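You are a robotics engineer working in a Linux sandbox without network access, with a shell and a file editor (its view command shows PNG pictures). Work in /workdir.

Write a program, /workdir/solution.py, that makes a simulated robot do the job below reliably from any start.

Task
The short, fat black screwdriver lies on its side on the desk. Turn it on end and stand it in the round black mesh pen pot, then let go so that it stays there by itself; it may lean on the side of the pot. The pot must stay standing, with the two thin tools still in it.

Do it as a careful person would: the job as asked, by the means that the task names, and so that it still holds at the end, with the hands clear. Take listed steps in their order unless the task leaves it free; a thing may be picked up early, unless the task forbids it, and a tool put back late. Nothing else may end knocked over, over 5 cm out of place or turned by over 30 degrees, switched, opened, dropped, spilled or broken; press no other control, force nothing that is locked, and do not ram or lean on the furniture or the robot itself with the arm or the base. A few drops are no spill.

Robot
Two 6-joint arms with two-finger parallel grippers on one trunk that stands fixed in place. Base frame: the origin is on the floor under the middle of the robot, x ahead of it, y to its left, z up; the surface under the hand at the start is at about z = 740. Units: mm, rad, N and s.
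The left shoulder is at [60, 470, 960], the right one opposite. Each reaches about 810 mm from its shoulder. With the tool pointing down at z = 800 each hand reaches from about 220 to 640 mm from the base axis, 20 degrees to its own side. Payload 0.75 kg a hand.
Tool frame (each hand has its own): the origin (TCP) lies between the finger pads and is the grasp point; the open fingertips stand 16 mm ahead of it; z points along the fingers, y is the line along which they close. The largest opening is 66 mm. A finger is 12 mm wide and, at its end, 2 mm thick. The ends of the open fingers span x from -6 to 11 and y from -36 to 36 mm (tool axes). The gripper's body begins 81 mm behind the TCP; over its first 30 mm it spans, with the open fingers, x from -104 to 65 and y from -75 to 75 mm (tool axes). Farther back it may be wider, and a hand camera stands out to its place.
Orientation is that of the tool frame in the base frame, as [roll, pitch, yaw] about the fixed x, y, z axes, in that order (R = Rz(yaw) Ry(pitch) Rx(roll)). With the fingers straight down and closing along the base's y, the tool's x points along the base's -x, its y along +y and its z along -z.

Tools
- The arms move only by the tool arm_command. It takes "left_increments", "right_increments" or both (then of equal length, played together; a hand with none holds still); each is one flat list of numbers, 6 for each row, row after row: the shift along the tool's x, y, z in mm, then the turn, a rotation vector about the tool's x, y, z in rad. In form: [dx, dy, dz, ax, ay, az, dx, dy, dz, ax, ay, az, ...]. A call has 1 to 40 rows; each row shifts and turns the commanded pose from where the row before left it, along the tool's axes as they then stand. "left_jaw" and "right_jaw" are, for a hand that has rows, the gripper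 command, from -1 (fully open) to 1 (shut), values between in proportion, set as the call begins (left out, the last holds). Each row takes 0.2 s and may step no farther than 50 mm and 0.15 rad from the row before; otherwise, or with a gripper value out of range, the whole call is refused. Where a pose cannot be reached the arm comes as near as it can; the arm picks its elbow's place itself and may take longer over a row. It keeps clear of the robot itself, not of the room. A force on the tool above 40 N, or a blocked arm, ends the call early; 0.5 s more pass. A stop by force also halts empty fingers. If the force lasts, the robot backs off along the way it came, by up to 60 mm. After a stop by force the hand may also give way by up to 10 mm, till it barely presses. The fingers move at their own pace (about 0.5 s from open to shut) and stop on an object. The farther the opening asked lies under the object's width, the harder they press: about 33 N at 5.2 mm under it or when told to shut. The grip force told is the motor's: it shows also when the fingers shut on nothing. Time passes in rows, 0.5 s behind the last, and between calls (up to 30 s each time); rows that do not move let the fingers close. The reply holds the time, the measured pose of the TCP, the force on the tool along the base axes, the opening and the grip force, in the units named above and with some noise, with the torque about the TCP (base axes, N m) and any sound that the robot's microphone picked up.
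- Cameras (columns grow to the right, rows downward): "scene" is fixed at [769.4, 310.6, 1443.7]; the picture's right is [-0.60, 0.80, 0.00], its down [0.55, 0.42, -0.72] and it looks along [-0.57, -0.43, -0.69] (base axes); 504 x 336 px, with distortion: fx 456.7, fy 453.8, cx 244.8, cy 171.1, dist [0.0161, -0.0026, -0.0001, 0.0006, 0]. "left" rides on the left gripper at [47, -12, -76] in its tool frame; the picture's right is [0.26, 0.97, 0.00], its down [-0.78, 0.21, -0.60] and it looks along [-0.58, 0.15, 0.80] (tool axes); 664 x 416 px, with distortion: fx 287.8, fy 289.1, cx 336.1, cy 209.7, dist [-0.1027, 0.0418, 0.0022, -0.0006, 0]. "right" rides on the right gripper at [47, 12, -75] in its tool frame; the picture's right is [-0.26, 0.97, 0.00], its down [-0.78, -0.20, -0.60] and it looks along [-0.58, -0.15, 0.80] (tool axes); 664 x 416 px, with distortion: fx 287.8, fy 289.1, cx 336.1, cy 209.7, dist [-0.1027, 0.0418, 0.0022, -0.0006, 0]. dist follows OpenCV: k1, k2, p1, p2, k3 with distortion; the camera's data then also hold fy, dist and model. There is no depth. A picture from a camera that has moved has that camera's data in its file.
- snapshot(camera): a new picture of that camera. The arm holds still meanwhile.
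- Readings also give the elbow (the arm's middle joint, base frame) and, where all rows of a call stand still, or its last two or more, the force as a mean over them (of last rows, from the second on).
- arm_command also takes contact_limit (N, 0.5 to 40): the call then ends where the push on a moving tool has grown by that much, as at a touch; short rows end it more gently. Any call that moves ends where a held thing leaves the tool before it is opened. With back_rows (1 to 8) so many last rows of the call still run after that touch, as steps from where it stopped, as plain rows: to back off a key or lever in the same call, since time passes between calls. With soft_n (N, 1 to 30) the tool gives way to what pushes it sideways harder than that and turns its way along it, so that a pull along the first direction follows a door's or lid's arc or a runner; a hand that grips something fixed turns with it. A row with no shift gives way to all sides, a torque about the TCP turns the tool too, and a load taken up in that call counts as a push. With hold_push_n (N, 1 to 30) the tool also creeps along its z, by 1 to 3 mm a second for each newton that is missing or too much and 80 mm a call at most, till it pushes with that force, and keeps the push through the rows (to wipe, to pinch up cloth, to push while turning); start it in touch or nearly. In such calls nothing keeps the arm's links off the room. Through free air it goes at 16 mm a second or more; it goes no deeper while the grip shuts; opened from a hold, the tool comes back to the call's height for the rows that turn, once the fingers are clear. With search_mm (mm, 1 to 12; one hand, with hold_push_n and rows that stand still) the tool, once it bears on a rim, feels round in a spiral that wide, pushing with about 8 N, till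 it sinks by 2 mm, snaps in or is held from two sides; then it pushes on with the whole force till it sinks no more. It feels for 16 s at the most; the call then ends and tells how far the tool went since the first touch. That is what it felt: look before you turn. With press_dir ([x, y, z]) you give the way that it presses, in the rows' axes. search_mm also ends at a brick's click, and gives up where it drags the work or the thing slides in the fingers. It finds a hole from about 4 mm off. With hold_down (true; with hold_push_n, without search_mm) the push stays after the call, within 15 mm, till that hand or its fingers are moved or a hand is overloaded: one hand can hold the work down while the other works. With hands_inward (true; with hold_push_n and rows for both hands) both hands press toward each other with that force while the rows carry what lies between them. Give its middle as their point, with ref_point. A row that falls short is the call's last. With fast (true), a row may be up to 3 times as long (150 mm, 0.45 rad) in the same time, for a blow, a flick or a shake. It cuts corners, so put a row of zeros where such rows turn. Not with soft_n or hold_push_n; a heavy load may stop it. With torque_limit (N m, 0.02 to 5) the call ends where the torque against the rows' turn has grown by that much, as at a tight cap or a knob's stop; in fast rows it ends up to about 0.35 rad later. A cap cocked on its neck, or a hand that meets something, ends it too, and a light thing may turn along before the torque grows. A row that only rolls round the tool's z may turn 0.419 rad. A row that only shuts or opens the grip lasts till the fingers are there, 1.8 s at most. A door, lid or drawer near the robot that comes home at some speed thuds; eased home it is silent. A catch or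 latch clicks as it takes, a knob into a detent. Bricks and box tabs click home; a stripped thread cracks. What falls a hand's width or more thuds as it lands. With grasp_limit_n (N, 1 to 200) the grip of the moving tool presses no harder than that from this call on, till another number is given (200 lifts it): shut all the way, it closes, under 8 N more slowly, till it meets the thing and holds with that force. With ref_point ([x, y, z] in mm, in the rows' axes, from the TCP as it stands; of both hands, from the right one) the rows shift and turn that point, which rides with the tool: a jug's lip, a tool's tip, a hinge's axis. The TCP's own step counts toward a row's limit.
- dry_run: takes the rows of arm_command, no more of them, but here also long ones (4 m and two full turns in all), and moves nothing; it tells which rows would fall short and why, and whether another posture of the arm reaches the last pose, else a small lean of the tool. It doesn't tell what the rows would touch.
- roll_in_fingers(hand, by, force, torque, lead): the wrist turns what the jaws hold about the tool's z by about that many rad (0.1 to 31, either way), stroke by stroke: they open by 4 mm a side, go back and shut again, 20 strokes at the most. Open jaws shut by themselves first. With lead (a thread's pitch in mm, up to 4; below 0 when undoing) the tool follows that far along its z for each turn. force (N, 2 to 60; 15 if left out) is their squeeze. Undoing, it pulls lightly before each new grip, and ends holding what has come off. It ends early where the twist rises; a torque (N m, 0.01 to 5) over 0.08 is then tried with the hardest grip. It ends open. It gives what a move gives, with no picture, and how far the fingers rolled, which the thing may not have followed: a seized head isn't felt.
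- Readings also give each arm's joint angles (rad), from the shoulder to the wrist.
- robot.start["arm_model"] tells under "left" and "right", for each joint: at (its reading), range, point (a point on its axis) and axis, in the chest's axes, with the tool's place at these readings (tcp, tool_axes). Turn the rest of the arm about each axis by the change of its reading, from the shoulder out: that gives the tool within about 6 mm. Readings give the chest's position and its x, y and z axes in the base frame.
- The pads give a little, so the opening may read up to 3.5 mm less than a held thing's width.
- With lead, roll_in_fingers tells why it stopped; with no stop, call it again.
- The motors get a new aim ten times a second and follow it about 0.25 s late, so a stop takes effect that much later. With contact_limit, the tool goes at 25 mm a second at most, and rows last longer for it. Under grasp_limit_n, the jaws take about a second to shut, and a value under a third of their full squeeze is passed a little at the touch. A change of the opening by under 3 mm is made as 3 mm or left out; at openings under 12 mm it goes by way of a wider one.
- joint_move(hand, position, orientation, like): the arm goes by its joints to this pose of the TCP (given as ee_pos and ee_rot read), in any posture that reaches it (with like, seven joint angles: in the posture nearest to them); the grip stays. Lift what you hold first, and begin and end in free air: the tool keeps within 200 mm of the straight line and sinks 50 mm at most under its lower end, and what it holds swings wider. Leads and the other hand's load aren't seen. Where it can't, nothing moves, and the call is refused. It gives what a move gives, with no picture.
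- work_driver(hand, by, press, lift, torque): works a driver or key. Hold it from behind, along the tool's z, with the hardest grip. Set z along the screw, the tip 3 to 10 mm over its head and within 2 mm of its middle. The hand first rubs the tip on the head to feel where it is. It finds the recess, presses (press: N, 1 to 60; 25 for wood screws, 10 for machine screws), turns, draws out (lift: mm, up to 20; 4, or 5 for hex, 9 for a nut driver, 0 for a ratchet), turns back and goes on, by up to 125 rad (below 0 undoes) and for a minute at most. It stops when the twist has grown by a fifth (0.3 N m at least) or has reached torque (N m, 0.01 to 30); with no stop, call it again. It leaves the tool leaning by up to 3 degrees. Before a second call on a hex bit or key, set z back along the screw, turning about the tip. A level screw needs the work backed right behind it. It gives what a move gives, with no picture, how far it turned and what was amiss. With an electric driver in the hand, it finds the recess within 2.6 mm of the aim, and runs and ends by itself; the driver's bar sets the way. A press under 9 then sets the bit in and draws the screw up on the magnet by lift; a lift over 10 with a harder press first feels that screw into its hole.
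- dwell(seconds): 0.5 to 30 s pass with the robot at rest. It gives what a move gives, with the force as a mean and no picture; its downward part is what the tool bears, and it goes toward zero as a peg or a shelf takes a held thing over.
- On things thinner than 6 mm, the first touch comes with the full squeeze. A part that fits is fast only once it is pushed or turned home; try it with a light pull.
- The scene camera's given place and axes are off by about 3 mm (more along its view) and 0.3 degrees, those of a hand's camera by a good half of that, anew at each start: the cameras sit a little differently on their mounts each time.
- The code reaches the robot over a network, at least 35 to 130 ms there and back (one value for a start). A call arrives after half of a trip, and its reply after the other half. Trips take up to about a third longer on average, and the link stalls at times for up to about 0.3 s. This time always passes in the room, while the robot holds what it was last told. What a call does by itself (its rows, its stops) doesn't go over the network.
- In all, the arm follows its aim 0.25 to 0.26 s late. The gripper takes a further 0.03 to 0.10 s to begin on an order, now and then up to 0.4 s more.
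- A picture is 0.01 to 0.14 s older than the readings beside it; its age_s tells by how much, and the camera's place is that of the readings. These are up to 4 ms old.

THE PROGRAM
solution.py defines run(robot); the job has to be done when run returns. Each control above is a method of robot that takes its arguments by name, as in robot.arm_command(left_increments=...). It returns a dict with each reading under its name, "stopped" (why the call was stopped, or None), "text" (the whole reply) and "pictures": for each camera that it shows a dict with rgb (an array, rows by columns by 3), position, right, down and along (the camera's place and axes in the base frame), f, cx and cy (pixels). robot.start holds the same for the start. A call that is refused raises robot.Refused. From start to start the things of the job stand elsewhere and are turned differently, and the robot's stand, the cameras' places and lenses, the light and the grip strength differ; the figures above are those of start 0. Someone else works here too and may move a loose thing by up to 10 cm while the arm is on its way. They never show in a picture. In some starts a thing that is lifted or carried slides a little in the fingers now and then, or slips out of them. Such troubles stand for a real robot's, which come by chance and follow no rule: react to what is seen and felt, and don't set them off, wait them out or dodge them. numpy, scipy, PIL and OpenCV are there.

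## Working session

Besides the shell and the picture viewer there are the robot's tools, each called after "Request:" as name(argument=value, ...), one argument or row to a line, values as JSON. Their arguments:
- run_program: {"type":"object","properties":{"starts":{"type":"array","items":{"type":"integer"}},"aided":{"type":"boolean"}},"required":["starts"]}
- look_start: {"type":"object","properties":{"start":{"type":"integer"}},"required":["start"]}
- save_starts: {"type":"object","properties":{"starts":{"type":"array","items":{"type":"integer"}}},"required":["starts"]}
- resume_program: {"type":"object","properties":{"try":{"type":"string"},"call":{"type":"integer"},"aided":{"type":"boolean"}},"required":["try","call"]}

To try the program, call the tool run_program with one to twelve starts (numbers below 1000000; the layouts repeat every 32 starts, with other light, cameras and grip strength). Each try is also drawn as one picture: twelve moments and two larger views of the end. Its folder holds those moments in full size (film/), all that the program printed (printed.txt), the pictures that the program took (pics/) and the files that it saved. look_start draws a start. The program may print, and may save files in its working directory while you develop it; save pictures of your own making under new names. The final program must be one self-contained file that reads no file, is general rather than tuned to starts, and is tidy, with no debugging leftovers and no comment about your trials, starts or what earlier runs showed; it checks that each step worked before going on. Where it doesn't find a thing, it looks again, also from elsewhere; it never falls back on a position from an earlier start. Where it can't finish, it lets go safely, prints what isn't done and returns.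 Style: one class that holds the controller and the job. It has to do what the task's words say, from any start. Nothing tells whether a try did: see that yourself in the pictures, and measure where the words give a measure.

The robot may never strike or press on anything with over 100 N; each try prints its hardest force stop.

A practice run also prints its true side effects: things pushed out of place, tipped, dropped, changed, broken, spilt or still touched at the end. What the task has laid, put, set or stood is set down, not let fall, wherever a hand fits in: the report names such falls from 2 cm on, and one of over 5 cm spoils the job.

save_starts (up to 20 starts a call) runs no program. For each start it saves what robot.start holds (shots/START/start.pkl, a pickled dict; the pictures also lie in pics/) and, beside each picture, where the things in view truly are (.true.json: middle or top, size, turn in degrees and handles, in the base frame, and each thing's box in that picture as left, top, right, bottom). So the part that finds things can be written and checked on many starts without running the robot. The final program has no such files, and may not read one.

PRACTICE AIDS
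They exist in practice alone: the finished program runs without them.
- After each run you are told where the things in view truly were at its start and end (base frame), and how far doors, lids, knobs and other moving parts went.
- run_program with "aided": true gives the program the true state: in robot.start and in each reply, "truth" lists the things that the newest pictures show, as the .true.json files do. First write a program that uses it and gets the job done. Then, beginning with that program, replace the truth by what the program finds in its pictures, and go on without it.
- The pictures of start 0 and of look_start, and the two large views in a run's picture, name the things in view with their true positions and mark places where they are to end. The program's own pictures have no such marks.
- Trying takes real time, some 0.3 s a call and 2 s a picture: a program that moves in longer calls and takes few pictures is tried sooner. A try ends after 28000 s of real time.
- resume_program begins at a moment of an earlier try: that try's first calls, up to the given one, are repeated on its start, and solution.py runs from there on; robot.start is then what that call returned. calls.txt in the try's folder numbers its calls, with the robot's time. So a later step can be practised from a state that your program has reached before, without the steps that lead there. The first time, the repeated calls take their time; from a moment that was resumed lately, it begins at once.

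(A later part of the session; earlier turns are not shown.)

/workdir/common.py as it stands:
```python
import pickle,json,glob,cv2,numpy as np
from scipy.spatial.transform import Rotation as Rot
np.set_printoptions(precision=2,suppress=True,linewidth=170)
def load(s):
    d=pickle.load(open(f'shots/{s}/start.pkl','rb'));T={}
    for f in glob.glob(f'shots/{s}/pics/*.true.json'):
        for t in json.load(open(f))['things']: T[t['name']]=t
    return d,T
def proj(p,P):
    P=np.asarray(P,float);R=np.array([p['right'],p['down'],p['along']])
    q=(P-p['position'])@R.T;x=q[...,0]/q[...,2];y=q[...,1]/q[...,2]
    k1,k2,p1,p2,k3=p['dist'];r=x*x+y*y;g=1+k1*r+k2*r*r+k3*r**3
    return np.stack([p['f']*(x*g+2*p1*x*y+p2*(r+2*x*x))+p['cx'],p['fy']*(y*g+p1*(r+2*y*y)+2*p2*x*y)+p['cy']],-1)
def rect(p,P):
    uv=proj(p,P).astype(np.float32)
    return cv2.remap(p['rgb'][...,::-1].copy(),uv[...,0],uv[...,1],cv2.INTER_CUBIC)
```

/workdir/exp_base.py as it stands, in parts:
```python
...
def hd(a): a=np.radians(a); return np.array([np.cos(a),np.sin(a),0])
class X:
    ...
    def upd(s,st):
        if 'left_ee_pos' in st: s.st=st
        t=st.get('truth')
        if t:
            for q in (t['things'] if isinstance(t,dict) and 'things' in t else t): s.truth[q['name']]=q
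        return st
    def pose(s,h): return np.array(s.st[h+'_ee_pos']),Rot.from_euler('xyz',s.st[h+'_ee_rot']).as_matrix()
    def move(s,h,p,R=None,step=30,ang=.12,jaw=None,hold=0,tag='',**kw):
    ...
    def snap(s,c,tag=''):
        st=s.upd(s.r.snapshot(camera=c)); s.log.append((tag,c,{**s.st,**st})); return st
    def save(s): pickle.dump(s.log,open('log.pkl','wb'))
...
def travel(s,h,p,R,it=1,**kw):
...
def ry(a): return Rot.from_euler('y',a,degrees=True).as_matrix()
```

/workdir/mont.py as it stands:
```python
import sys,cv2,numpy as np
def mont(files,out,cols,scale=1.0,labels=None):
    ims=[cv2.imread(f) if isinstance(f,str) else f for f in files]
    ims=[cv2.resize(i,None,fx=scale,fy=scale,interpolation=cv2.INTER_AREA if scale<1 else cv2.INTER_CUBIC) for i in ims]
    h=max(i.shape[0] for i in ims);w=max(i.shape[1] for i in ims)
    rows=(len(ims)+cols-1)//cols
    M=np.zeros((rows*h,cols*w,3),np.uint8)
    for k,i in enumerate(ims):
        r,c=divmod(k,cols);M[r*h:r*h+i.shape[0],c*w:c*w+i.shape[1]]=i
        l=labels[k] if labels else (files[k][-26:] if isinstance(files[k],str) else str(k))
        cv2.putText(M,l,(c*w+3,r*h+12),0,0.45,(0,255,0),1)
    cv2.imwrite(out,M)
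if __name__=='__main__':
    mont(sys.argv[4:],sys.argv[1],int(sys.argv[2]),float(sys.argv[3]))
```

View /workdir/pics/f.png

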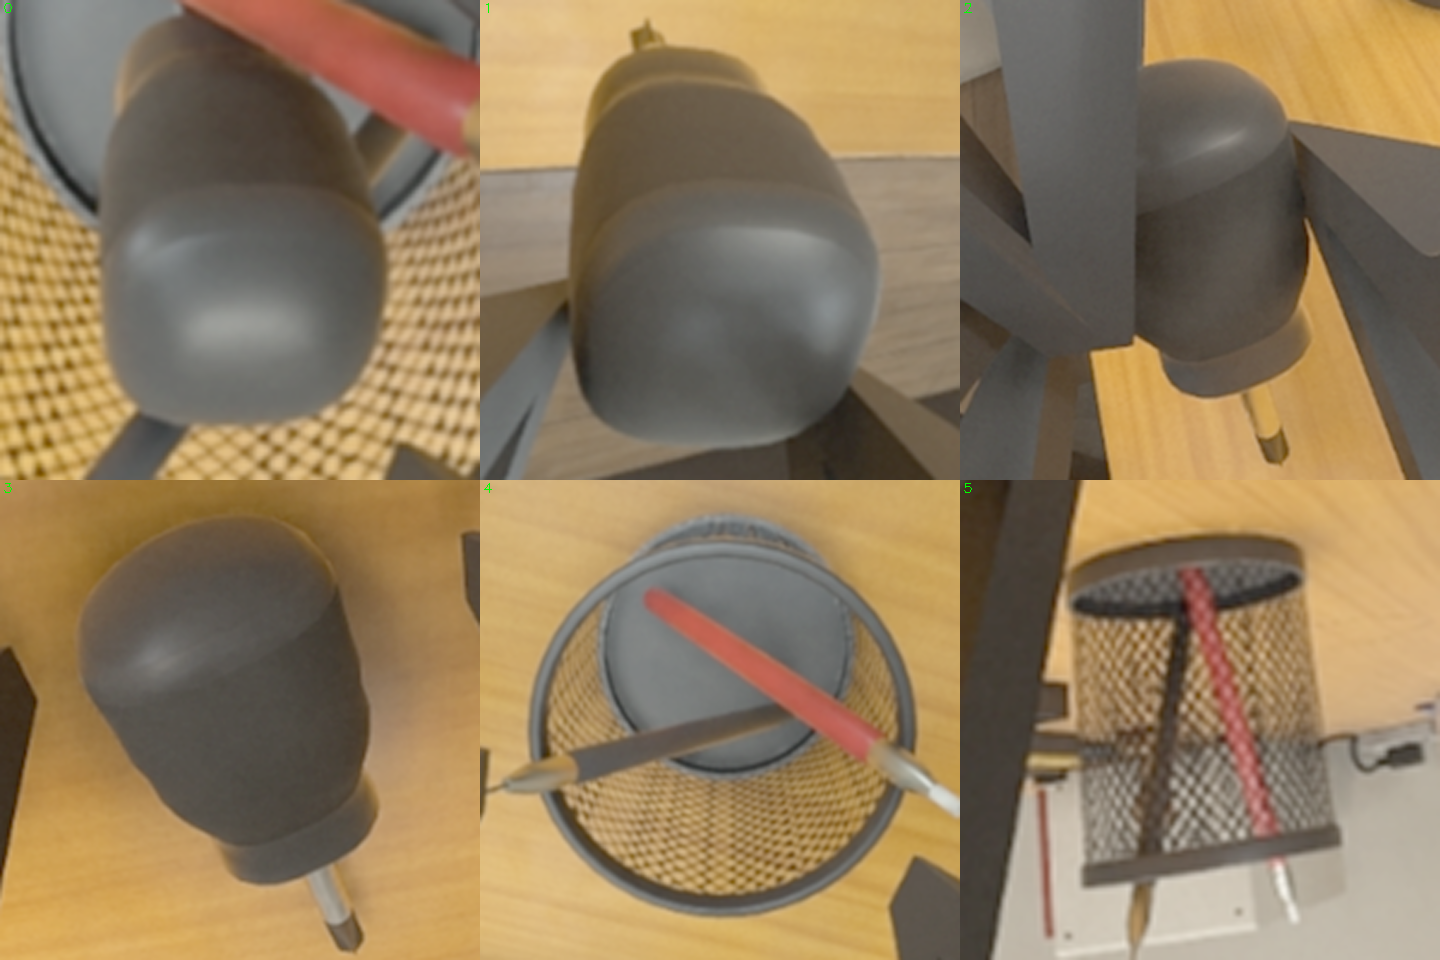

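View /workdir/pics/g.png

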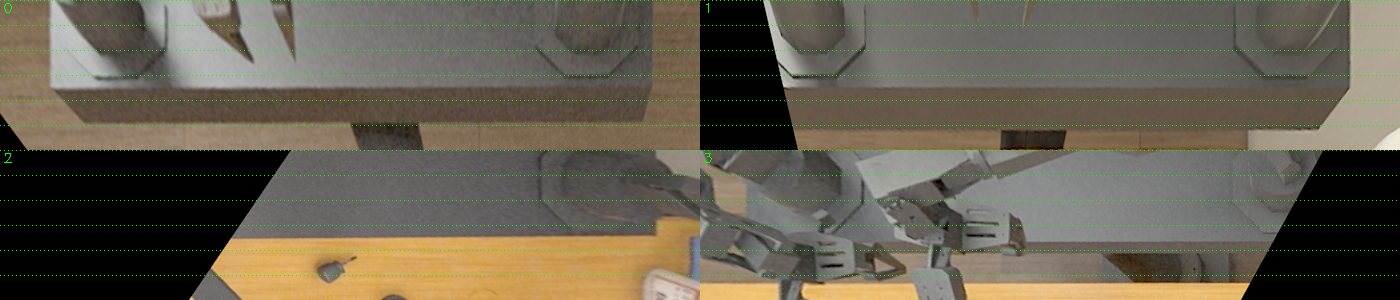

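```bash
cd /workdir; mkdir -p src; cat > src/a_geom.py <<'E'
"""Stand the stubby screwdriver in the mesh pen pot.

The screwdriver is shorter than the pot is deep, so it can only be set on the pot's
floor by a hand that holds it end-on. The right hand picks it up from above and offers
its butt to the left hand, which lowers it tip first between the two thin tools.
Both things are found by fitting their outlines to the pictures.
Units: mm, rad, N; angles in degrees where the name or the docstring says so.
"""
import itertools

import cv2
import numpy as np
from scipy.spatial.transform import Rotation

UP = np.array([0.0, 0.0, 1.0])
DESK_Z = 740.0

# The robot.
UPPER_ARM, FOREARM, WRIST_TO_TCP = 305.8, 300.0, 199.7
WRIST_TO_TOOL = np.array([[0.0, 0.0, 1.0], [0.0, 1.0, 0.0], [-1.0, 0.0, 0.0]])
FULL_OPENING = 66.0
PLATE_EDGE_X, PLATE_TOP_Z = 177.0, 833.0

# The screwdriver's frame: origin in the middle of the handle, x toward the tip,
# z across the handle's thinner way, which is up when it lies on the desk.
BUTT_X, COLLAR_X, TIP_X = -27.0, 28.0, 68.0
LYING_Z = DESK_Z + 16.5

# The pot's frame: origin in the middle of its mouth, z up.
POT_RADIUS, POT_HEIGHT, POT_DEPTH = 40.0, 98.0, 95.0
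MOUTH_Z = DESK_Z + POT_HEIGHT
TOOLS_ABOVE_MOUTH = 26.0


def unit(v):
    return np.asarray(v, float) / np.linalg.norm(v)


def heading(degrees):
    return np.array([np.cos(np.radians(degrees)), np.sin(np.radians(degrees)), 0.0])


def bearing(v):
    """The direction of a vector seen from above, in degrees."""
    return np.degrees(np.arctan2(v[1], v[0]))


def turn(axis, degrees):
    return Rotation.from_euler(axis, degrees, degrees=True).as_matrix()


def frame(z, x):
    """The rotation with this z axis whose x axis lies nearest to x."""
    z = unit(z)
    y = unit(np.cross(z, x))
    return np.column_stack([np.cross(y, z), y, z])


def degrees_between(rot_a, rot_b):
    return np.degrees(Rotation.from_matrix(rot_a.T @ rot_b).magnitude())


def handle_part(profile):
    """Surface points of a part with a rounded-square section, from (x, half width)."""
    angle = np.linspace(0, 2 * np.pi, 32, endpoint=False)
    cos, sin = np.cos(angle), np.sin(angle)
    bulge = (np.abs(cos) ** 2.8 + np.abs(sin) ** 2.8) ** (-1 / 2.8)
    return np.vstack([np.column_stack([np.full(32, x), r * bulge * cos, 0.917 * r * bulge * sin])
                      for x, r in profile])


def band(radius, low, high):
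    angle = np.linspace(0, 2 * np.pi, 60, endpoint=False)
    return np.vstack([np.column_stack([radius * np.cos(angle), radius * np.sin(angle), np.full(60, z)])
                      for z in (low, high)])


def finger_parts(opening):
    """The corners of the two fingers in the tool frame."""
    corners = np.array([[-5, 0, 17], [7, 0, 17], [-5, 3, 17], [7, 3, 17],
                        [-17, 0, -58], [29, 0, -58], [-17, 32, -58], [29, 32, -58]], float)
    corners[:, 1] += opening / 2
    return [corners, corners * [1, -1, 1]]


# A model is a list of convex parts: (points, shows an outline, hides what is behind it).
DRIVER = [
    (handle_part([(-27, 6), (-26, 11), (-24, 14.5), (-21, 17), (-18, 18),
                  (-7, 17.6), (4, 16.9), (10, 15.2), (16, 13)]), True, True),
    (handle_part([(16, 13), (22, 14.2), (25, 13), (27.5, 8)]), True, True),
    (handle_part([(28, 3), (54, 3)]), False, True),
    (handle_part([(54, 2.6), (65, 2.4), (68, 0.8)]), True, True),
]
POT = [(band(POT_RADIUS, -5.5, -0.5), True, False),
       (band(POT_RADIUS - 0.5, -POT_HEIGHT, 7.5 - POT_HEIGHT), True, False)]


E
cat > src/b_vision.py <<'E'
def make_view(picture):
    """Undistort a picture and work out where it shows black things, wood and red."""
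    height, width = picture["rgb"].shape[:2]
    lens = np.array([[picture["f"], 0, picture["cx"]],
                     [0, picture.get("fy", picture["f"]), picture["cy"]], [0, 0, 1.0]])
    pad = 24
    ideal = np.array([[picture["f"], 0, picture["cx"] + pad],
                      [0, picture["f"], picture["cy"] + pad], [0, 0, 1.0]])
    u, v = cv2.initUndistortRectifyMap(lens, np.array(picture.get("dist", [0] * 5), float), None,
                                       ideal, (width + 2 * pad, height + 2 * pad), cv2.CV_32FC1)
    rgb = cv2.remap(np.asarray(picture["rgb"], np.float32), u, v, cv2.INTER_LINEAR,
                    borderMode=cv2.BORDER_REPLICATE)
    seen = ((u > 1) & (u < width - 2) & (v > 1) & (v < height - 2)).astype(np.uint8)
    seen[[0, -1]] = seen[:, [0, -1]] = 0
    red, green, blue = cv2.split(rgb)
    warmth = red - 0.6 * blue
    orange = (red > 1.7 * blue) & (red > 90) & (green > 0.4 * red) & (green < 0.9 * red)
    warmth /= np.median(warmth[orange]) if orange.sum() > 500 else 170.0
    return {
        "eye": np.array(picture["position"], float),
        "axes": np.array([picture["right"], picture["down"], picture["along"]], float),
        "f": picture["f"], "centre": ideal[:2, 2], "seen": seen, "warmth": warmth,
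        "black": np.clip((0.55 - warmth) / 0.25, 0, 1) * np.clip((150 - green) / 50, 0, 1),
        "wood": np.clip((warmth - 0.3) / 0.2, 0, 1) * np.clip(((red - blue) / (red + 10) - 0.25) / 0.2, 0, 1),
        "red": np.clip(((red - green) / (red + 15) - 0.4) / 0.15, 0, 1)
        * np.clip((0.25 - (green - blue) / (red + 15)) / 0.1, 0, 1),
    }


def project(view, points):
    local = (points - view["eye"]) @ view["axes"].T
    return view["f"] * local[..., :2] / np.maximum(local[..., 2:], 5.0) + view["centre"]


def pixels_per_mm(view, point):
    return view["f"] / max((point - view["eye"]) @ view["axes"][2], 5.0)


def lookup(image, pixels):
    """The nearest pixels' values; outside the image, those of its border."""
    index = np.rint(pixels).astype(int)
    return image[np.clip(index[..., 1], 0, image.shape[0] - 1), np.clip(index[..., 0], 0, image.shape[1] - 1)]


def blank_out(view, points, margin):
    """Mark what a convex body hides as not seen."""
    hull = cv2.convexHull(np.rint(project(view, points)).astype(np.int32))
    cv2.fillConvexPoly(view["seen"], hull, 0)
    cv2.polylines(view["seen"], [hull], True, 0, 2 * margin)


def outline(view, model, pos, rot, spacing):
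    """Points on a model's outline, spacing mm apart, and their outward normals in the picture."""
    scale = pixels_per_mm(view, pos)
    hulls = []
    for points, _, _ in model:
        points = points @ rot.T + pos
        pixels = project(view, points)
        order = cv2.convexHull(pixels.astype(np.float32), returnPoints=False)[:, 0]
        order = np.append(order, order[0])
        edges = np.diff(pixels[order], axis=0)
        lengths = np.linalg.norm(edges, axis=1) + 1e-9
        hulls.append((points[order], pixels[order], edges[:, ::-1] * [1, -1] / lengths[:, None], lengths))
    all_points, all_normals = [], []
    for i, (points, _, normals, lengths) in enumerate(hulls):
        if not model[i][1]:
            continue
        ends = np.cumsum(lengths)
        count = int(np.clip(ends[-1] / (spacing * scale), 4, 200))
        along = (np.arange(count) + 0.5) * ends[-1] / count
        edge = np.searchsorted(ends, along)
        share = ((ends[edge] - along) / lengths[edge])[:, None]
        samples = share * points[edge] + (1 - share) * points[edge + 1]
        pixels = project(view, samples)
        free = np.ones(count, bool)
        for j, (_, corners, sides, _) in enumerate(hulls):
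            if j != i and model[j][2]:
                free &= (pixels @ sides.T - np.sum(corners[:-1] * sides, axis=1)).max(axis=1) > 0.3 * scale
        all_points.append(samples[free])
        all_normals.append(normals[edge][free])
    return np.vstack(all_points), np.vstack(all_normals)


def slide(view, model, pos, rot, span, step):
    """Slide a model's outline over the picture to where it best parts black from wood.

    Gives the score and the ray from the camera through the model's origin there.
    """
    scale = pixels_per_mm(view, pos)
    points, normals = outline(view, model, pos, rot, 5.0)
    ticks = np.arange(-span, span + 0.1, step) * scale
    shifts = np.stack(np.meshgrid(ticks, ticks), axis=-1).reshape(-1, 1, 2)
    pixels = project(view, points) + shifts
    inner, outer = pixels - normals * max(1.8 * scale, 1.0), pixels + normals * max(3.0 * scale, 2.0)
    seen = lookup(view["seen"], outer)
    hits = (lookup(view["black"], inner) * lookup(view["wood"], outer) * seen).sum(axis=1)
    scores = hits / (0.5 * seen.sum(axis=1) + 0.5 * len(points) + 1e-9)
    best = np.argmax(scores)
    pixel = project(view, pos) + shifts[best, 0]
    return scores[best], unit(np.append((pixel - view["centre"]) / view["f"], 1.0) @ view["axes"])


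def find_edges(view, pixels, normals, reach, scale):
    """How far along each normal black gives way to wood, whether it does, and whether that is in view."""
    depth = int(np.clip(round(2.4 * scale), 3, 6))
    half = int(2 * max(reach * scale, 2.0))
    ticks = 0.5 * np.arange(-half - depth, half + depth + 1)
    lines = (pixels[:, None] + ticks[:, None] * normals[:, None]).astype(np.float32)
    values = cv2.remap(view["warmth"], lines[..., 0], lines[..., 1], cv2.INTER_LINEAR,
                       borderMode=cv2.BORDER_REPLICATE)
    means = np.lib.stride_tricks.sliding_window_view(values, depth, axis=1).mean(axis=2)
    inside, outside = means[:, :-depth - 1], means[:, depth + 1:]
    ticks = ticks[depth:-depth]
    rise = (outside - inside) * (inside < 0.55)
    best = np.argmax(rise * (1 - 0.3 * (ticks / ticks[-1]) ** 2), axis=1)
    seen = lookup(view["seen"], pixels + 2 * normals) > 0
    found = seen & (rise[np.arange(len(best)), best] > 0.14) & (best > 0) & (best < len(ticks) - 1)
    return ticks[best], found, seen


def fit(view, model, pos, rot, slack_mm, slack_deg, start=None):
    """Fit a model's outline to the picture, near an expected pose.

    slack_mm (base axes) and slack_deg (the model's axes) tell how far off that pose may be.
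    Gives pos, rot, match (the share of the visible outline that lies on an edge) and shown
    (the share of the outline that is in view).
    """
    stiffness = 1 / np.concatenate([np.broadcast_to(slack_mm, 3), np.radians(np.broadcast_to(slack_deg, 3))]) ** 2
    at, facing = np.array(pos if start is None else start, float), rot
    match = shown = 0.0
    for reach in (6, 5, 4, 3, 2.5, 2, 2, 2):
        scale = pixels_per_mm(view, at)
        points, normals = outline(view, model, at, facing, 1.5)
        if len(points) < 10:
            break
        pixels = project(view, points)
        gaps, found, seen = find_edges(view, pixels, normals, reach, scale)
        match = np.sum(found & (np.abs(gaps) <= max(0.9 * scale, 1.0))) / max(seen.sum(), 1)
        shown = seen.mean()
        nudges = [np.broadcast_to(axis, points.shape) for axis in np.eye(3)]
        nudges += [np.cross(axis, points - at) for axis in facing.T]
        slopes = np.column_stack([np.sum((project(view, points + 1e-3 * n) - pixels) * normals, axis=1) / 1e-3
                                  for n in nudges])
        noise = max(0.2 * reach * scale, 0.7)
        weights = found / (1 + (gaps / noise) ** 2) / max(1.5, scale) ** 2
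        drift = np.concatenate([at - pos, Rotation.from_matrix(rot.T @ facing).as_rotvec()])
        change = np.linalg.solve(slopes.T @ (weights[:, None] * slopes) + np.diag(stiffness),
                                 slopes.T @ (weights * gaps) - stiffness * drift)
        at, facing = at + change[:3], facing @ Rotation.from_rotvec(change[3:]).as_matrix()
    return {"pos": at, "rot": facing, "match": match, "shown": shown}


def track(view, model, pos, rot, slack_mm, slack_deg):
    """Like fit, for a thing that may lie a few centimetres from where it is expected."""
    _, ray = slide(view, model, pos, rot, 2 * np.max(slack_mm), 1.5)
    distance = np.linalg.norm(pos - view["eye"])
    fits = [fit(view, model, pos, rot, slack_mm, slack_deg, start)
            for start in [pos] + [view["eye"] + ray * distance * k for k in (0.93, 1.0, 1.07)]]
    return max(fits, key=merit)


def merit(found):
    return found["match"] * np.sqrt(found["shown"])


def search(view, model, height, yaws, slack_mm, slack_deg):
    """The best fit of a model anywhere on the desk within the arms' reach, or None."""
    tile = 50.0
    around = np.array([[x, y, 0.0] for x in range(-50, 51, 5) for y in range(-50, 51, 5)])
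    guesses = []
    for x, y in itertools.product(np.arange(200, 701, tile), np.arange(-550, 551, tile)):
        pos = np.array([x, y, height])
        pixels = project(view, pos + around)
        seen = lookup(view["seen"], pixels)
        if np.mean(seen * lookup(view["black"], pixels)) < 0.04 or np.mean(seen * lookup(view["wood"], pixels)) < 0.25:
            continue
        score, ray, yaw = max(((*slide(view, model, pos, turn("z", yaw), 0.6 * tile, 3.0), yaw) for yaw in yaws),
                              key=lambda guess: guess[0])
        if ray[2] < -0.15:
            guesses.append((score, view["eye"] + ray * (height - view["eye"][2]) / ray[2], yaw))
    guesses.sort(key=lambda guess: -guess[0])
    flips = (0, 180) if len(yaws) > 1 else (0,)
    fits = [fit(view, model, pos, turn("z", yaw + flip), slack_mm, slack_deg)
            for _, pos, yaw in guesses[:5] for flip in flips]
    return max(fits, key=merit, default=None)


E
cat > vis.py <<'E'
from common import *
from mont import mont
exec(open('src/a_geom.py').read()+open('src/b_vision.py').read())
def hview(st,c):
    v=make_view(st['pictures'][c])
    if c!='scene':
        p=np.array(st[c+'_ee_pos']);R=Rot.from_euler('xyz',st[c+'_ee_rot']).as_matrix()
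        for f in finger_parts(st[c+'_width']): blank_out(v,f@R.T+p,5)
    return v
def draw(v,items,size=330,crop=True):
    g=np.clip(v['warmth']*200+20,0,255).astype(np.uint8);im=np.dstack([g,g,g]);im[v['seen']==0,0]=110
    k=4;im=cv2.resize(im,None,fx=k,fy=k,interpolation=cv2.INTER_LINEAR);al=[]
    for m,f in items:
        P,N=outline(v,m,f['pos'],f['rot'],2.);uv=(project(v,P)+.5)*k-.5;al.append(uv)
    al=np.vstack(al);c=(al.min(0)+al.max(0))/2;w=int(min(np.ptp(al,axis=0).max()*1.35+20,2500))
    for u in al: cv2.circle(im,tuple(np.rint(u).astype(int).tolist()),max(1,w//280),(0,0,255),-1)
    return cv2.resize(cv2.getRectSubPix(im,(w,w),tuple(c.tolist())),(size,size),interpolation=cv2.INTER_AREA)
E
cat > t1.py <<'E'
from vis import *
import time
for s in range(32):
    d,T=load(s);v=hview(d,'scene');t=time.time()
    f=search(v,DRIVER,LYING_Z,range(0,360,30),[40,40,1.],[1,1,40]);t1=time.time()
    g=search(v,POT,MOUTH_Z,[0],[40,40,1.],.5)
    sd=T['stubby screwdriver'];c=np.array(sd['centre'])-20.5*heading(sd['yaw'])
    print(s,f['pos']-c,'%.0f'%((bearing(f['rot'][:,0])-sd['yaw']+180)%360-180),'%.2f %.2f'%(f['match'],f['shown']),'|',g['pos']-T['pen pot']['centre']-[0,0,49],'%.2f %.2f'%(g['match'],g['shown']),'%.1f %.1f'%(t1-t,time.time()-t1))
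E
python3 t1.py
```

```text
0 [0.52 5.71 0.32] 3 1.00 1.00 | [-0.58  3.    0.34] 0.69 0.79 0.8 0.1
1 [ 3.27 -4.97  0.28] -5 0.96 1.00 | [ 2.52 -4.46  0.88] 0.75 0.98 0.5 0.1
2 [2.57 5.01 0.35] -3 0.92 1.00 | [1.97 4.77 0.97] 0.74 1.00 0.6 0.1
3 [-1.12 -3.04  0.27] -2 0.85 1.00 | [-0.47 -2.28  0.9 ] 0.77 1.00 0.7 0.2
4 [-4.08 -3.57  0.32] -5 0.98 1.00 | [-5.58 -5.06  0.04] 0.82 1.00 1.1 0.2
5 [-0.88 13.2   0.4 ] 1 0.98 1.00 | [0.44 8.85 0.44] 0.75 0.82 0.9 0.2
6 [4.05 3.21 0.42] -7 0.87 1.00 | [4.08 0.26 0.66] 0.78 0.82 0.6 0.2
7 [-3.35  1.81  0.28] -5 0.94 1.00 | [-2.4   1.39  0.76] 0.83 1.00 0.7 0.2
8 [ 2.87 -3.75  0.33] 3 0.99 1.00 | [ 1.89 -4.27  0.93] 0.74 1.00 0.6 0.1
9 [ 7.22 -1.69  0.42] 4 0.98 1.00 | [ 5.5  -1.82  0.38] 0.71 1.00 0.9 0.2
10 [-2.95 -0.09  0.29] -3 0.93 1.00 | [-1.44  0.18  1.49] 0.85 1.00 0.6 0.1
11 [-2.87  2.69  0.4 ] -1 0.80 1.00 | [-2.97  1.63  0.14] 0.73 1.00 0.8 0.2
12 [-6.29 -1.11  0.34] -3 0.94 1.00 | [-7.65 -0.45  0.88] 0.74 1.00 0.5 0.1
13 [ 0.41 -0.26  0.23] 3 0.93 1.00 | [0.37 0.4  0.81] 0.75 0.90 0.6 0.1
14 [-3.44 -3.5   0.25] 4 0.85 1.00 | [-2.49 -2.77  0.86] 0.77 1.00 0.7 0.1
15 [ 2.91 -1.39  0.39] 5 0.92 1.00 | [ 1.5  -2.08  0.37] 0.81 1.00 0.9 0.2
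16 [ 2.84 -1.61  0.41] -2 0.99 1.00 | [ 1.28 -2.44  0.85] 0.76 1.00 0.7 0.1
17 [ 1.99 -2.7   0.42] 0 1.00 1.00 | [ 2.66 -2.53  0.15] 0.64 1.00 0.8 0.2
18 [-5.32  2.03  0.32] -1 0.92 1.00 | [-4.58  1.89  0.81] 0.80 1.00 0.6 0.1
19 [0.59 2.61 0.29] -1 0.91 1.00 | [1.18 1.28 0.38] 0.75 1.00 0.7 0.2
20 [ 72.12 157.43   0.5 ] -55 0.84 1.00 | [-2.75  7.74  0.1 ] 0.66 1.00 1.3 0.2
21 [-6.01 -2.54  0.3 ] 3 0.92 1.00 | [-6.84 -2.38  0.39] 0.72 1.00 1.1 0.2
22 [-4.2   0.53  0.27] 0 0.91 1.00 | [-3.34  0.55  0.57] 0.72 0.81 0.8 0.1
23 [3.1  4.69 0.35] -4 1.00 1.00 | [2.55 2.98 0.58] 0.70 0.87 0.6 0.1
24 [0.65 3.3  0.24] -4 0.87 1.00 | [0.69 0.09 0.54] 0.76 0.95 0.5 0.1
25 [ 2.21 -0.38  0.27] -2 0.91 1.00 | [ 2.55 -0.41  0.91] 0.76 1.00 0.5 0.1
26 [3.62 1.17 0.37] 4 0.68 1.00 | [ 4.41 -1.92  0.36] 0.79 1.00 0.6 0.1
27 [ 3.04 -1.81  0.4 ] -1 1.00 1.00 | [ 2.9  -0.9   0.14] 0.86 1.00 1.0 0.2
28 [0.1  7.89 0.34] -1 0.99 1.00 | [-1.27  6.85  0.49] 0.73 0.83 0.5 0.1
29 [-0.28 -1.71  0.37] -1 0.89 1.00 | [-0.08 -2.09  0.3 ] 0.93 1.00 0.9 0.2
30 [-0.01 -2.92  0.32] 0 0.89 1.00 | [-0.2  -0.61  1.3 ] 0.82 1.00 1.1 0.2
31 [-2.21 -8.67  0.31] 1 0.93 1.00 | [ -4.9  -13.2    0.05] 0.81 1.00 1.7 0.2
```

```bash
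cd /workdir; cat > t2.py <<'E'
from vis import *
ims=[]
L=pickle.load(open('runs/003_start0/log.pkl','rb'))
for i,(tag,c,st) in enumerate(L):
    if c=='scene' or i==9: continue
    v=hview(st,c);T={t['name']:t for t in st['truth']}
    if c=='right':
        sd=T['stubby screwdriver'];p=np.array(sd['centre'])-20.5*heading(sd['yaw']);R=turn('z',sd['yaw']);m=DRIVER
    else: p=np.array(T['pen pot']['centre'])+[0,0,49];R=np.eye(3);m=POT
    f=track(v,m,p,R,10,5)
    tcp=np.array(st[c+'_ee_pos']);dR=f['rot']@R.T
    print(i,f['pos']-p,np.degrees(Rot.from_matrix(dR).as_rotvec()),'%.2f %.2f'%(f['match'],f['shown']),'tcp err',p+dR.T@(tcp-f['pos'])-tcp)
    ims.append(draw(v,[(m,f)]))
mont(ims,'pics/f.png',4,1)
E
python3 t2.py
```

```text
0 [ 13.88 -10.34 -10.21] [-3.89 -0.36  3.99] 0.91 1.00 tcp err [-12.58   1.04  10.65]
1 [ 9.95 -2.36 -5.58] [-4.94  1.63  4.89] 0.84 1.00 tcp err [-11.96  -0.01   4.33]
2 [ 6.8  -2.15 -4.85] [-2.88  2.53  4.7 ] 0.83 1.00 tcp err [-8.62  1.86  3.9 ]
3 [ 2.22 -3.79 -7.33] [-1.76  0.66  2.18] 0.94 0.80 tcp err [-3.6   1.47  6.93]
4 [-10.89   1.68 -11.41] [ 0.46  0.97 -0.74] 0.70 0.86 tcp err [10.53 -0.94 12.15]
5 [ 6.99 -3.96 -6.32] [-4.17  1.65  4.88] 0.87 1.00 tcp err [-8.56  1.04  5.97]
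6 [ 4.44 -1.03 -3.71] [-4.38  3.03  4.78] 0.80 1.00 tcp err [-4.89  1.15  3.22]
8 [ 4.66 -0.6  -4.54] [-2.51  3.34  4.55] 0.78 0.64 tcp err [-5.25  1.16  3.8 ]
10 [5.14 7.48 0.74] [ 2.62 -1.18  0.44] 0.76 1.00 tcp err [-3.13 -2.58  0.45]
11 [ 4.96  5.53 -0.61] [ 2.44 -0.61  0.52] 0.74 1.00 tcp err [-4.36 -2.92  0.82]
12 [ 3.71  3.46 -1.82] [ 2.49 -0.29  0.04] 0.77 1.00 tcp err [-3.38 -0.73  1.05]
14 [ 9.27 -5.18 -7.39] [-4.33  1.1   4.08] 0.82 1.00 tcp err [-10.91  -0.     7.03]
```

View /workdir/pics/f.png

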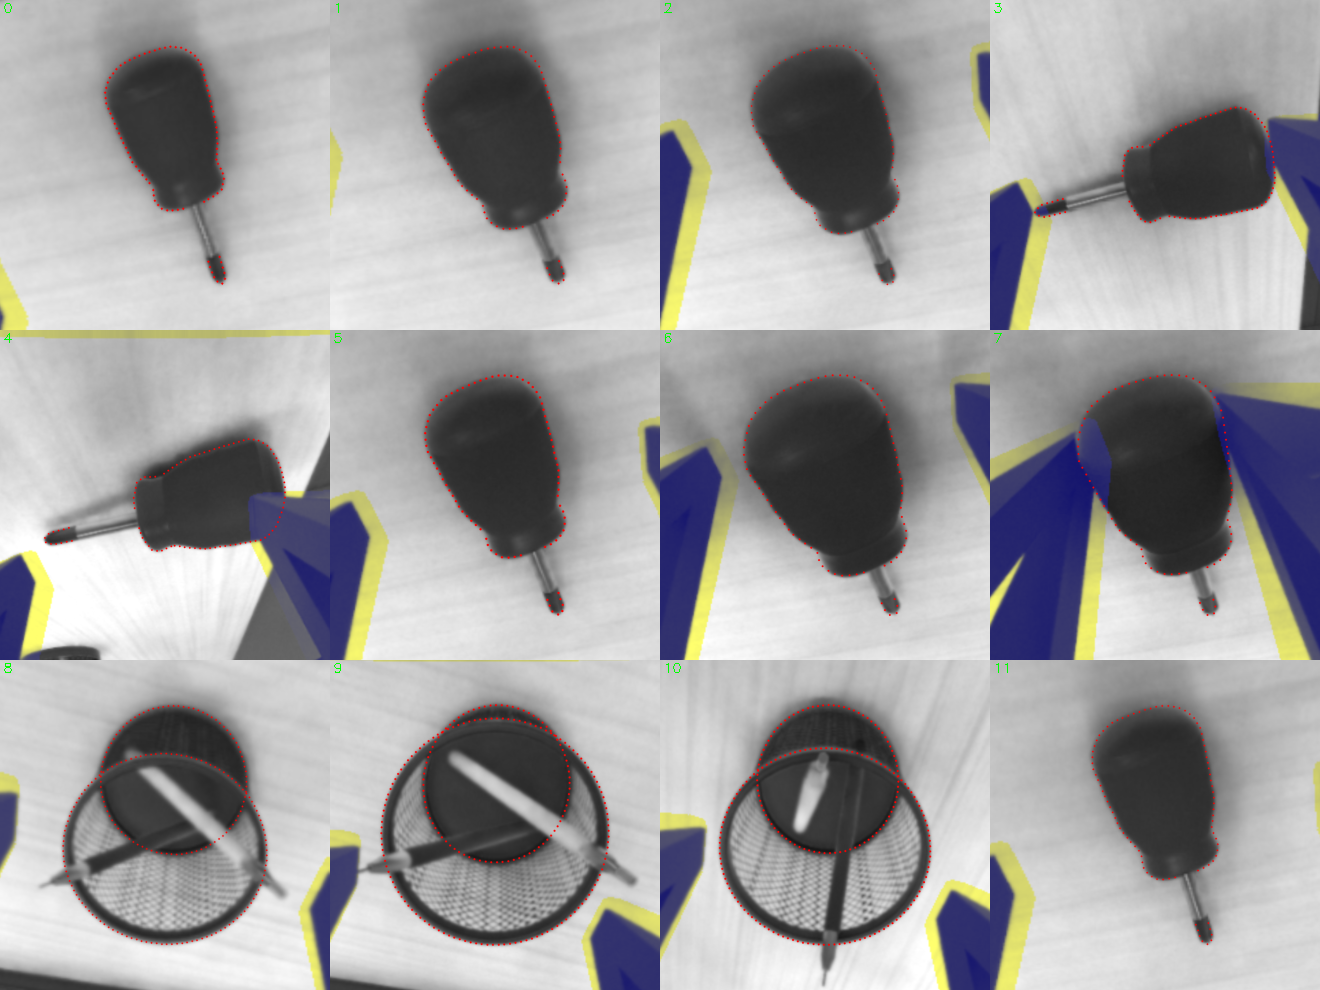

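```bash
cd /workdir; cat > t3.py <<'E'
from vis import *
from scipy.optimize import least_squares
L=pickle.load(open('runs/003_start0/log.pkl','rb'))
obs=[]
for i,g in [(0,0),(1,0),(2,0),(5,0),(6,0),(3,1),(4,2)]:
    tag,c,st=L[i];v=hview(st,c);T={t['name']:t for t in st['truth']}
    sd=T['stubby screwdriver'];p=np.array(sd['centre'])-20.5*heading(sd['yaw'])+[0,0,.5];R=turn('z',sd['yaw'])
    f=track(v,DRIVER,p,R,10,5);P,N=outline(v,DRIVER,f['pos'],f['rot'],1.);uv=project(v,P);sc=pixels_per_mm(v,p)
    gaps,found,_=find_edges(v,uv,N,2,sc)
    obs.append((v,g,(uv+gaps[:,None]*N)[found],p,R,np.array(st[c+'_ee_pos']),sc))
def part(prof,n,k):
    a=np.linspace(0,2*np.pi,32,endpoint=False);c,s=np.cos(a),np.sin(a);b=(abs(c)**n+abs(s)**n)**(-1/n)
    return np.vstack([np.column_stack([np.full(32,x),r*b*c,k*r*b*s]) for x,r in prof])
xs=[-27,-26,-24,-21,-18,-7,4,10,16,22,25,27.5];r0=np.array([6,11,14.5,17,18,17.6,16.9,15.2,13,14.2,13,8])
def model(q):
    r=q[:12];n,k,n2,k2,dx=q[12:17];X=np.array(xs,float);X[8:]+=dx
    return [(part(zip(X[:9],r[:9]),n,k),1,1),(part(zip(X[8:],r[8:]),n2,k2),1,1),(part([(28,3),(54,3)],2,1),0,1),(part([(54,2.6),(65,2.4),(68,.8)],2,1),1,1)]
def pose(q,o):
    v,g,E,p,R,tcp,sc=o;d=q[17+6*g:23+6*g];dR=Rot.from_rotvec(np.radians(d[3:])).as_matrix()
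    return tcp+dR@(p-tcp)+d[:3],dR@R
def res(q):
    m=model(q);out=[(q[:12]-r0)*.3,(q[12:17]-q0[12:17])*[.5,10,.5,10,.3],q[17:]*.05]
    for o in obs:
        pos,rot=pose(q,o);D=[]
        for pts,_,_ in m:
            uv=project(o[0],pts@rot.T+pos);h=uv[cv2.convexHull(uv.astype(np.float32),returnPoints=False)[:,0]]
            e=np.roll(h,-1,0)-h;n=e[:,::-1]*[1,-1]/np.linalg.norm(e,axis=1)[:,None]
            D.append((o[2]@n.T-(h*n).sum(1)).max(1))
        out.append(np.min(D,0))
    return np.concatenate(out)
q0=np.r_[r0,2.8,.917,2.8,.917,0,[3,0,0,-4,1,4],[2,-2,-3,-2,1,2],[-8,1,-5,0,1,0]]
r=least_squares(res,q0,loss='soft_l1',f_scale=.5,diff_step=None,max_nfev=60);q=r.x
print(q[:12],q[12:17],q[17:].reshape(-1,6),np.median(abs(r.fun)),sep='\n')
mont([draw(o[0],[(model(q),dict(zip(('pos','rot'),pose(q,o))))],400) for o in obs[4:]],'pics/f.png',3,1)
E
python3 t3.py
```

```text
[ 5.41  8.89 13.41 16.03 17.19 17.07 16.21 14.01 12.04 13.11 10.66  2.06]
[ 3.19  0.86  2.75  0.96 -0.83]
[[ 2.37 -0.95 -1.88 -3.84 -3.42  5.57]
 [ 5.38 -2.87 -2.12 -2.87  1.17  2.5 ]
 [-3.94  0.01 -7.57 -3.21  4.4   4.45]]
0.33658850805188933/workdir/t3.py:12: RuntimeWarning: divide by zero encountered in power
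  a=np.linspace(0,2*np.pi,32,endpoint=False);c,s=np.cos(a),np.sin(a);b=(abs(c)**n+abs(s)**n)**(-1/n)
/workdir/t3.py:13: RuntimeWarning: invalid value encountered in multiply
  return np.vstack([np.column_stack([np.full(32,x),r*b*c,k*r*b*s]) for x,r in prof])
```

```bash
cd /workdir; cat exp_base.py - > solution.py <<'E'
def run(robot):
    x=X(robot)
    import builtins,io,contextlib
    try:
      with contextlib.redirect_stdout(io.StringIO()):
        sd=x.truth['stubby screwdriver'];H=np.array(sd['centre'])
        x.travel('left',[300,300,1050],frame(-UP,hd(180)),it=0)
        for g,(az,tl) in enumerate([(-60,0),(-60,25),(-105,0),(-150,0),(-15,0),(30,-0),(-60,-25)]):
            R=frame(-UP,hd(az))@ry(-tl)
            ray=R@unit([-.5,-.12,.85]);cam=R@np.array([47,12,-75])
            for D in (300,220,165):
                p=H-ray*D-cam
                if p[2]<800: continue
                x.travel('right',p,R,it=1);x.snap('right',g)
            x.move('right',x.pose('right')[0]+[0,0,100])
    finally: x.save()
E
```

```text
(no output)
```

Request:
run_program(
  starts=[12],
  aided=true,
)

```text
start 12: the program ran to its end; ended at 64 s after 71 calls; force stops 0; side effects: none; picture: runs/005_start12/film.png
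truly, at the start (base frame, mm): stubby screwdriver middle [403.0, -79.0, 756.0], turned 136.0 degrees; pen pot middle [380.0, 100.0, 789.0], turned 90.0 degrees; fibreglass brush middle [369.0, 108.0, 803.0], turned 90.0 degrees; pin vice middle [391.0, 92.0, 803.0], turned 90.0 degrees; axle punch middle [572.0, 104.0, 746.0], turned 117.0 degrees; brass wheel gauge middle [579.0, 42.0, 745.0], turned 78.0 degrees; black tool tray middle [600.0, 74.0, 749.0], turned 95.0 degrees; tweezer arm middle [622.0, 73.0, 747.0], turned to 0.0 degrees (shut 0.0, open 5.0); steel tweezers middle [627.0, 75.0, 747.0], turned 99.0 degrees; jeweller's screwdriver middle [576.0, -84.0, 746.0], turned 93.0 degrees
truly, at the end (base frame, mm): stubby screwdriver middle [403.0, -79.0, 756.0], turned 136.0 degrees; pen pot middle [380.0, 100.0, 789.0], turned 90.0 degrees; pin vice middle [391.0, 92.0, 803.0], turned 90.0 degrees; fibreglass brush middle [369.0, 108.0, 803.0], turned 90.0 degrees; jeweller's screwdriver middle [576.0, -84.0, 746.0], turned 93.0 degrees; jeweller's screwdriver middle [600.0, -70.0, 746.0], turned 97.0 degrees; brass wheel gauge middle [579.0, 42.0, 745.0], turned 78.0 degrees; jeweller's screwdriver middle [628.0, -85.0, 746.0], turned 91.0 degrees; axle punch middle [572.0, 104.0, 746.0], turned 117.0 degrees; jeweller's screwdriver middle [651.0, -62.0, 746.0], turned 98.0 degrees; black tool tray middle [600.0, 74.0, 749.0], turned 95.0 degrees; steel tweezers middle [627.0, 75.0, 747.0], turned 99.0 degrees; tweezer arm middle [622.0, 73.0, 747.0], turned to 0.0 degrees (shut 0.0, open 5.0); lid middle [540.0, -400.0, 813.0], turned 90.0 degrees; spares tub lid middle [705.0, -215.0, 771.0], turned 95.0 degrees; milky spares tub middle [705.0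, -215.0, 755.0], turned 95.0 degrees
truly, parts that move: tweezer arm turns from 0 (shut) to 5 (open) degrees: 0 at the start, 0 to 0 on the way, 0 at the end; right catch of the spares tub turns from 0 (shut) to 90 (open) degrees: -0 at the start, -0 to -0 on the way, -0 at the end; left catch of the spares tub turns from 0 (shut) to 90 (open) degrees: -0 at the start, -0 to -0 on the way, -0 at the end
```

```bash
cd /workdir; cat > t3.py <<'E'
from vis import *
from scipy.optimize import least_squares
L=pickle.load(open('runs/005_start12/log.pkl','rb'))
obs=[];ims=[];init={}
for g,c,st in L:
    v=hview(st,c);tcp=np.array(st[c+'_ee_pos'])
    for kind,m,p,R in [(0,DRIVER,np.array([403,-79,756.5])-20.5*heading(136),turn('z',136)),(1,POT,np.array([380,100,838.]),np.eye(3))]:
        f=track(v,m,p,R,14,5)
        if f['match']<.5 or f['shown']<.45: continue
        P,N=outline(v,m,f['pos'],f['rot'],1.5+2*kind);uv=project(v,P);sc=pixels_per_mm(v,p)
        gaps,found,_=find_edges(v,uv,N,1.5,sc)
        obs.append((v,g,(uv+gaps[:,None]*N)[found],p,R,tcp,kind))
print([(o[1],o[6]) for o in obs])
def part(prof,n,k):
    a=np.linspace(0,2*np.pi,32,endpoint=False);c,s=np.cos(a),np.sin(a);b=(abs(c)**n+abs(s)**n)**(-1/n)
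    return np.vstack([np.column_stack([np.full(32,x),r*b*c,k*r*b*s]) for x,r in prof])
xs=[-27,-26,-24,-21,-18,-7,4,10,16,22,25,27.5];r0=np.array([6,11,14.5,17,18,17.6,16.9,15.2,13,14.2,13,8])
def model(q):
    r=q[:12];n,k,n2,k2,dx,db,dt=q[12:19];X=np.array(xs,float);X[8:]+=dx;X[:5]+=db
    return [(part(zip(X[:9],r[:9]),n,k),1,1),(part(zip(X[8:],r[8:]),n2,k2),1,1),(part([(25,3),(54,3)],2,1),0,1),(part([(54+dt,2.6),(65+dt,2.4),(68+dt,.8)],2,1),1,1)]
def pose(q,o):
    v,g,E,p,R,tcp,kind=o;d=q[21+6*g:27+6*g];dR=Rot.from_rotvec(np.radians(d[3:])).as_matrix()
    if not kind: R=R@turn('y',q[19])@turn('x',q[20])
    return tcp+dR@(p-tcp)+d[:3],dR@R
def res(q):
    m=model(q);out=[(q[:12]-r0)*.3,(q[12:21]-q0[12:21])*[1,10,1,10,.3,.3,.3,.3,.1],q[21:]*.1]
    for o in obs:
        pos,rot=pose(q,o);D=[]
        for pts,_,_ in (POT if o[6] else m):
            uv=project(o[0],pts@rot.T+pos);h=uv[cv2.convexHull(uv.astype(np.float32),returnPoints=False)[:,0]]
            e=np.roll(h,-1,0)-h;n=e[:,::-1]*[1,-1]/np.linalg.norm(e,axis=1)[:,None]
            D.append((o[2]@n.T-(h*n).sum(1)).max(1))
        D=np.array(D);out.append(D[np.argmin(abs(D),0),np.arange(D.shape[1])] if o[6] else D.min(0))
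    return np.concatenate(out)
q0=np.r_[r0,2.8,.917,2.8,.917,0,0,0,0,0,np.zeros(42)]
r=least_squares(lambda d:res(np.r_[q0[:21],d]),q0[21:],loss='soft_l1',f_scale=3,max_nfev=20)
r=least_squares(res,np.r_[q0[:21],r.x],loss='soft_l1',f_scale=.5,max_nfev=60);q=r.x
print(q[:12],q[12:21],q[21:].reshape(-1,6),np.median(abs(r.fun)),sep='\n')
mont([draw(o[0],[(POT if o[6] else model(q),dict(zip(('pos','rot'),pose(q,o))))],200) for o in obs],'pics/f.png',8,1)
E
time python3 t3.py
```

```text
[(0, 0), (0, 1), (0, 0), (0, 1), (0, 0), (1, 0), (1, 1), (1, 0), (1, 1), (1, 0), (1, 1), (2, 0), (2, 1), (2, 0), (2, 1), (2, 0), (2, 1), (3, 0), (3, 0), (3, 0), (4, 0), (4, 0), (4, 0), (5, 0), (5, 1), (5, 0), (5, 0), (6, 0), (6, 1), (6, 0), (6, 1), (6, 0)]
[ 7.43 10.01 13.85 16.46 17.3  17.17 16.27 14.22 12.34 13.48 12.85  4.3 ]
[ 2.5   0.97  2.79  0.93 -1.97 -0.05 -0.95  6.37 -8.43]
[[  1.17  -7.34  -5.84   1.76   2.96  -3.54]
 [  3.    -3.17  -1.2    1.53   3.49  -3.28]
 [  1.25  -7.18  -4.47   1.07   3.32  -3.4 ]
 [  0.7   -7.54  -2.87   0.67   3.33  -3.88]
 [  2.33  -5.17  -3.45   0.05   3.25  -4.65]
 [ -0.18  -4.24  -2.99   0.55   2.18  -2.69]
 [  1.7  -10.98  -4.87   1.24   2.34  -3.63]]
0.380180548884141/workdir/t3.py:15: RuntimeWarning: divide by zero encountered in power
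  a=np.linspace(0,2*np.pi,32,endpoint=False);c,s=np.cos(a),np.sin(a);b=(abs(c)**n+abs(s)**n)**(-1/n)
/workdir/t3.py:16: RuntimeWarning: invalid value encountered in multiply
  return np.vstack([np.column_stack([np.full(32,x),r*b*c,k*r*b*s]) for x,r in prof])

real	0m32.108s
user	0m38.463s
sys	0m0.241s
```

View /workdir/pics/f.png

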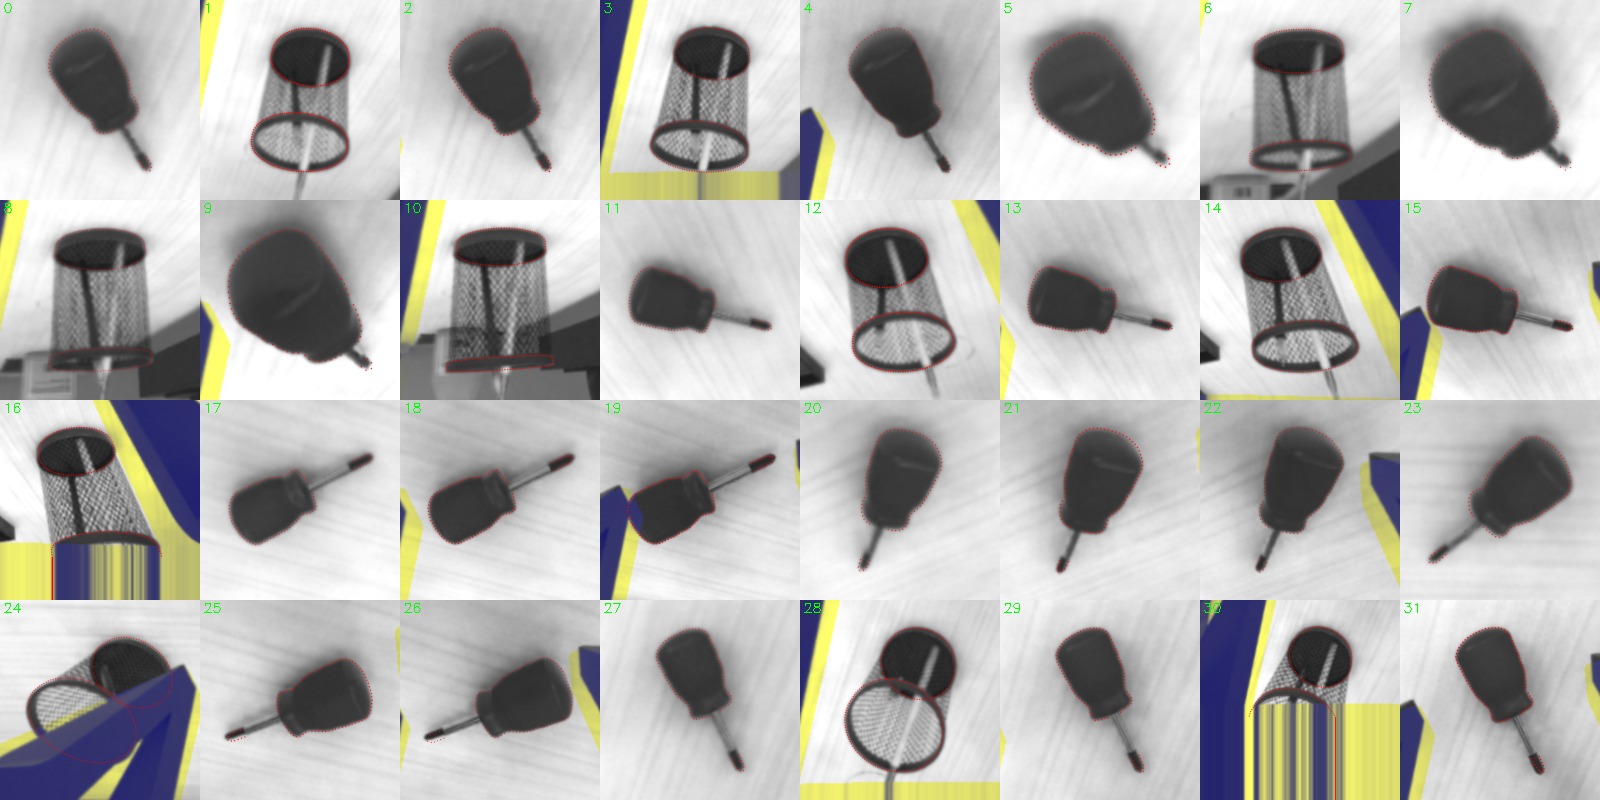

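```bash
cd /workdir; sed -n '36,42p' runs/004_start0/calls.txt | cut -c1-100; cat > exp3.py <<'E'
import io,contextlib
def show(x,tag,c='left'):
    x.snap(c);T=x.truth;C=np.array(T['pen pot']['centre'])*[1,1,0]
    print(tag,'sd',np.array(T['stubby screwdriver']['centre'])-C,'pot',C[:2],T['pen pot']['tilt'],*[f"| {np.array(T[n]['centre'])-C} {T[n]['yaw']:.0f} {T[n]['tilt']}" for n in('fibreglass brush','pin vice')],'Fz',x.st['left_wrist_force'][2],'z',x.st['left_ee_pos'][2])
def path(x,pts,rots=None):
    R=x.pose('left')[1];rows=[]
    for i,d in enumerate(np.diff(np.vstack([[0,0,0],pts]),axis=0)):
        w=R.T@UP*(rots[i] if rots is not None else 0)
        rows+=[*(R.T@d),*w];R=R@Rot.from_rotvec(w).as_matrix()
    x.upd(x.r.arm_command(left_increments=[float(v) for v in rows]))
def to(x,z,off=(0,0)):
    with contextlib.redirect_stdout(io.StringIO()):
        C=x.truth['pen pot']['centre']
        x.move('left',x.pose('left')[0]+[C[0]+off[0],C[1]+off[1],z]-np.array(x.truth['stubby screwdriver']['centre']),step=4)
    show(x,f'to{z}')
def run(robot):
    x=X(robot);x.upd(robot.dwell(seconds=.5));show(x,'')
    to(x,850);to(x,826)
    for dx in (14,-28,16):
        path(x,np.outer(np.arange(1,6)/5,[dx,0,0]));show(x,f'dx{dx}')
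    for z in (820,812,806,800,795,791): to(x,z)
E
cat exp_base.py exp3.py > solution.py
```

```text
36 44.4 s arm_command
37 44.4 s snapshot
38 47.0 s arm_command
39 47.0 s snapshot
40 48.8 s arm_command
41 48.9 s snapshot
42 50.3 s arm_command
```

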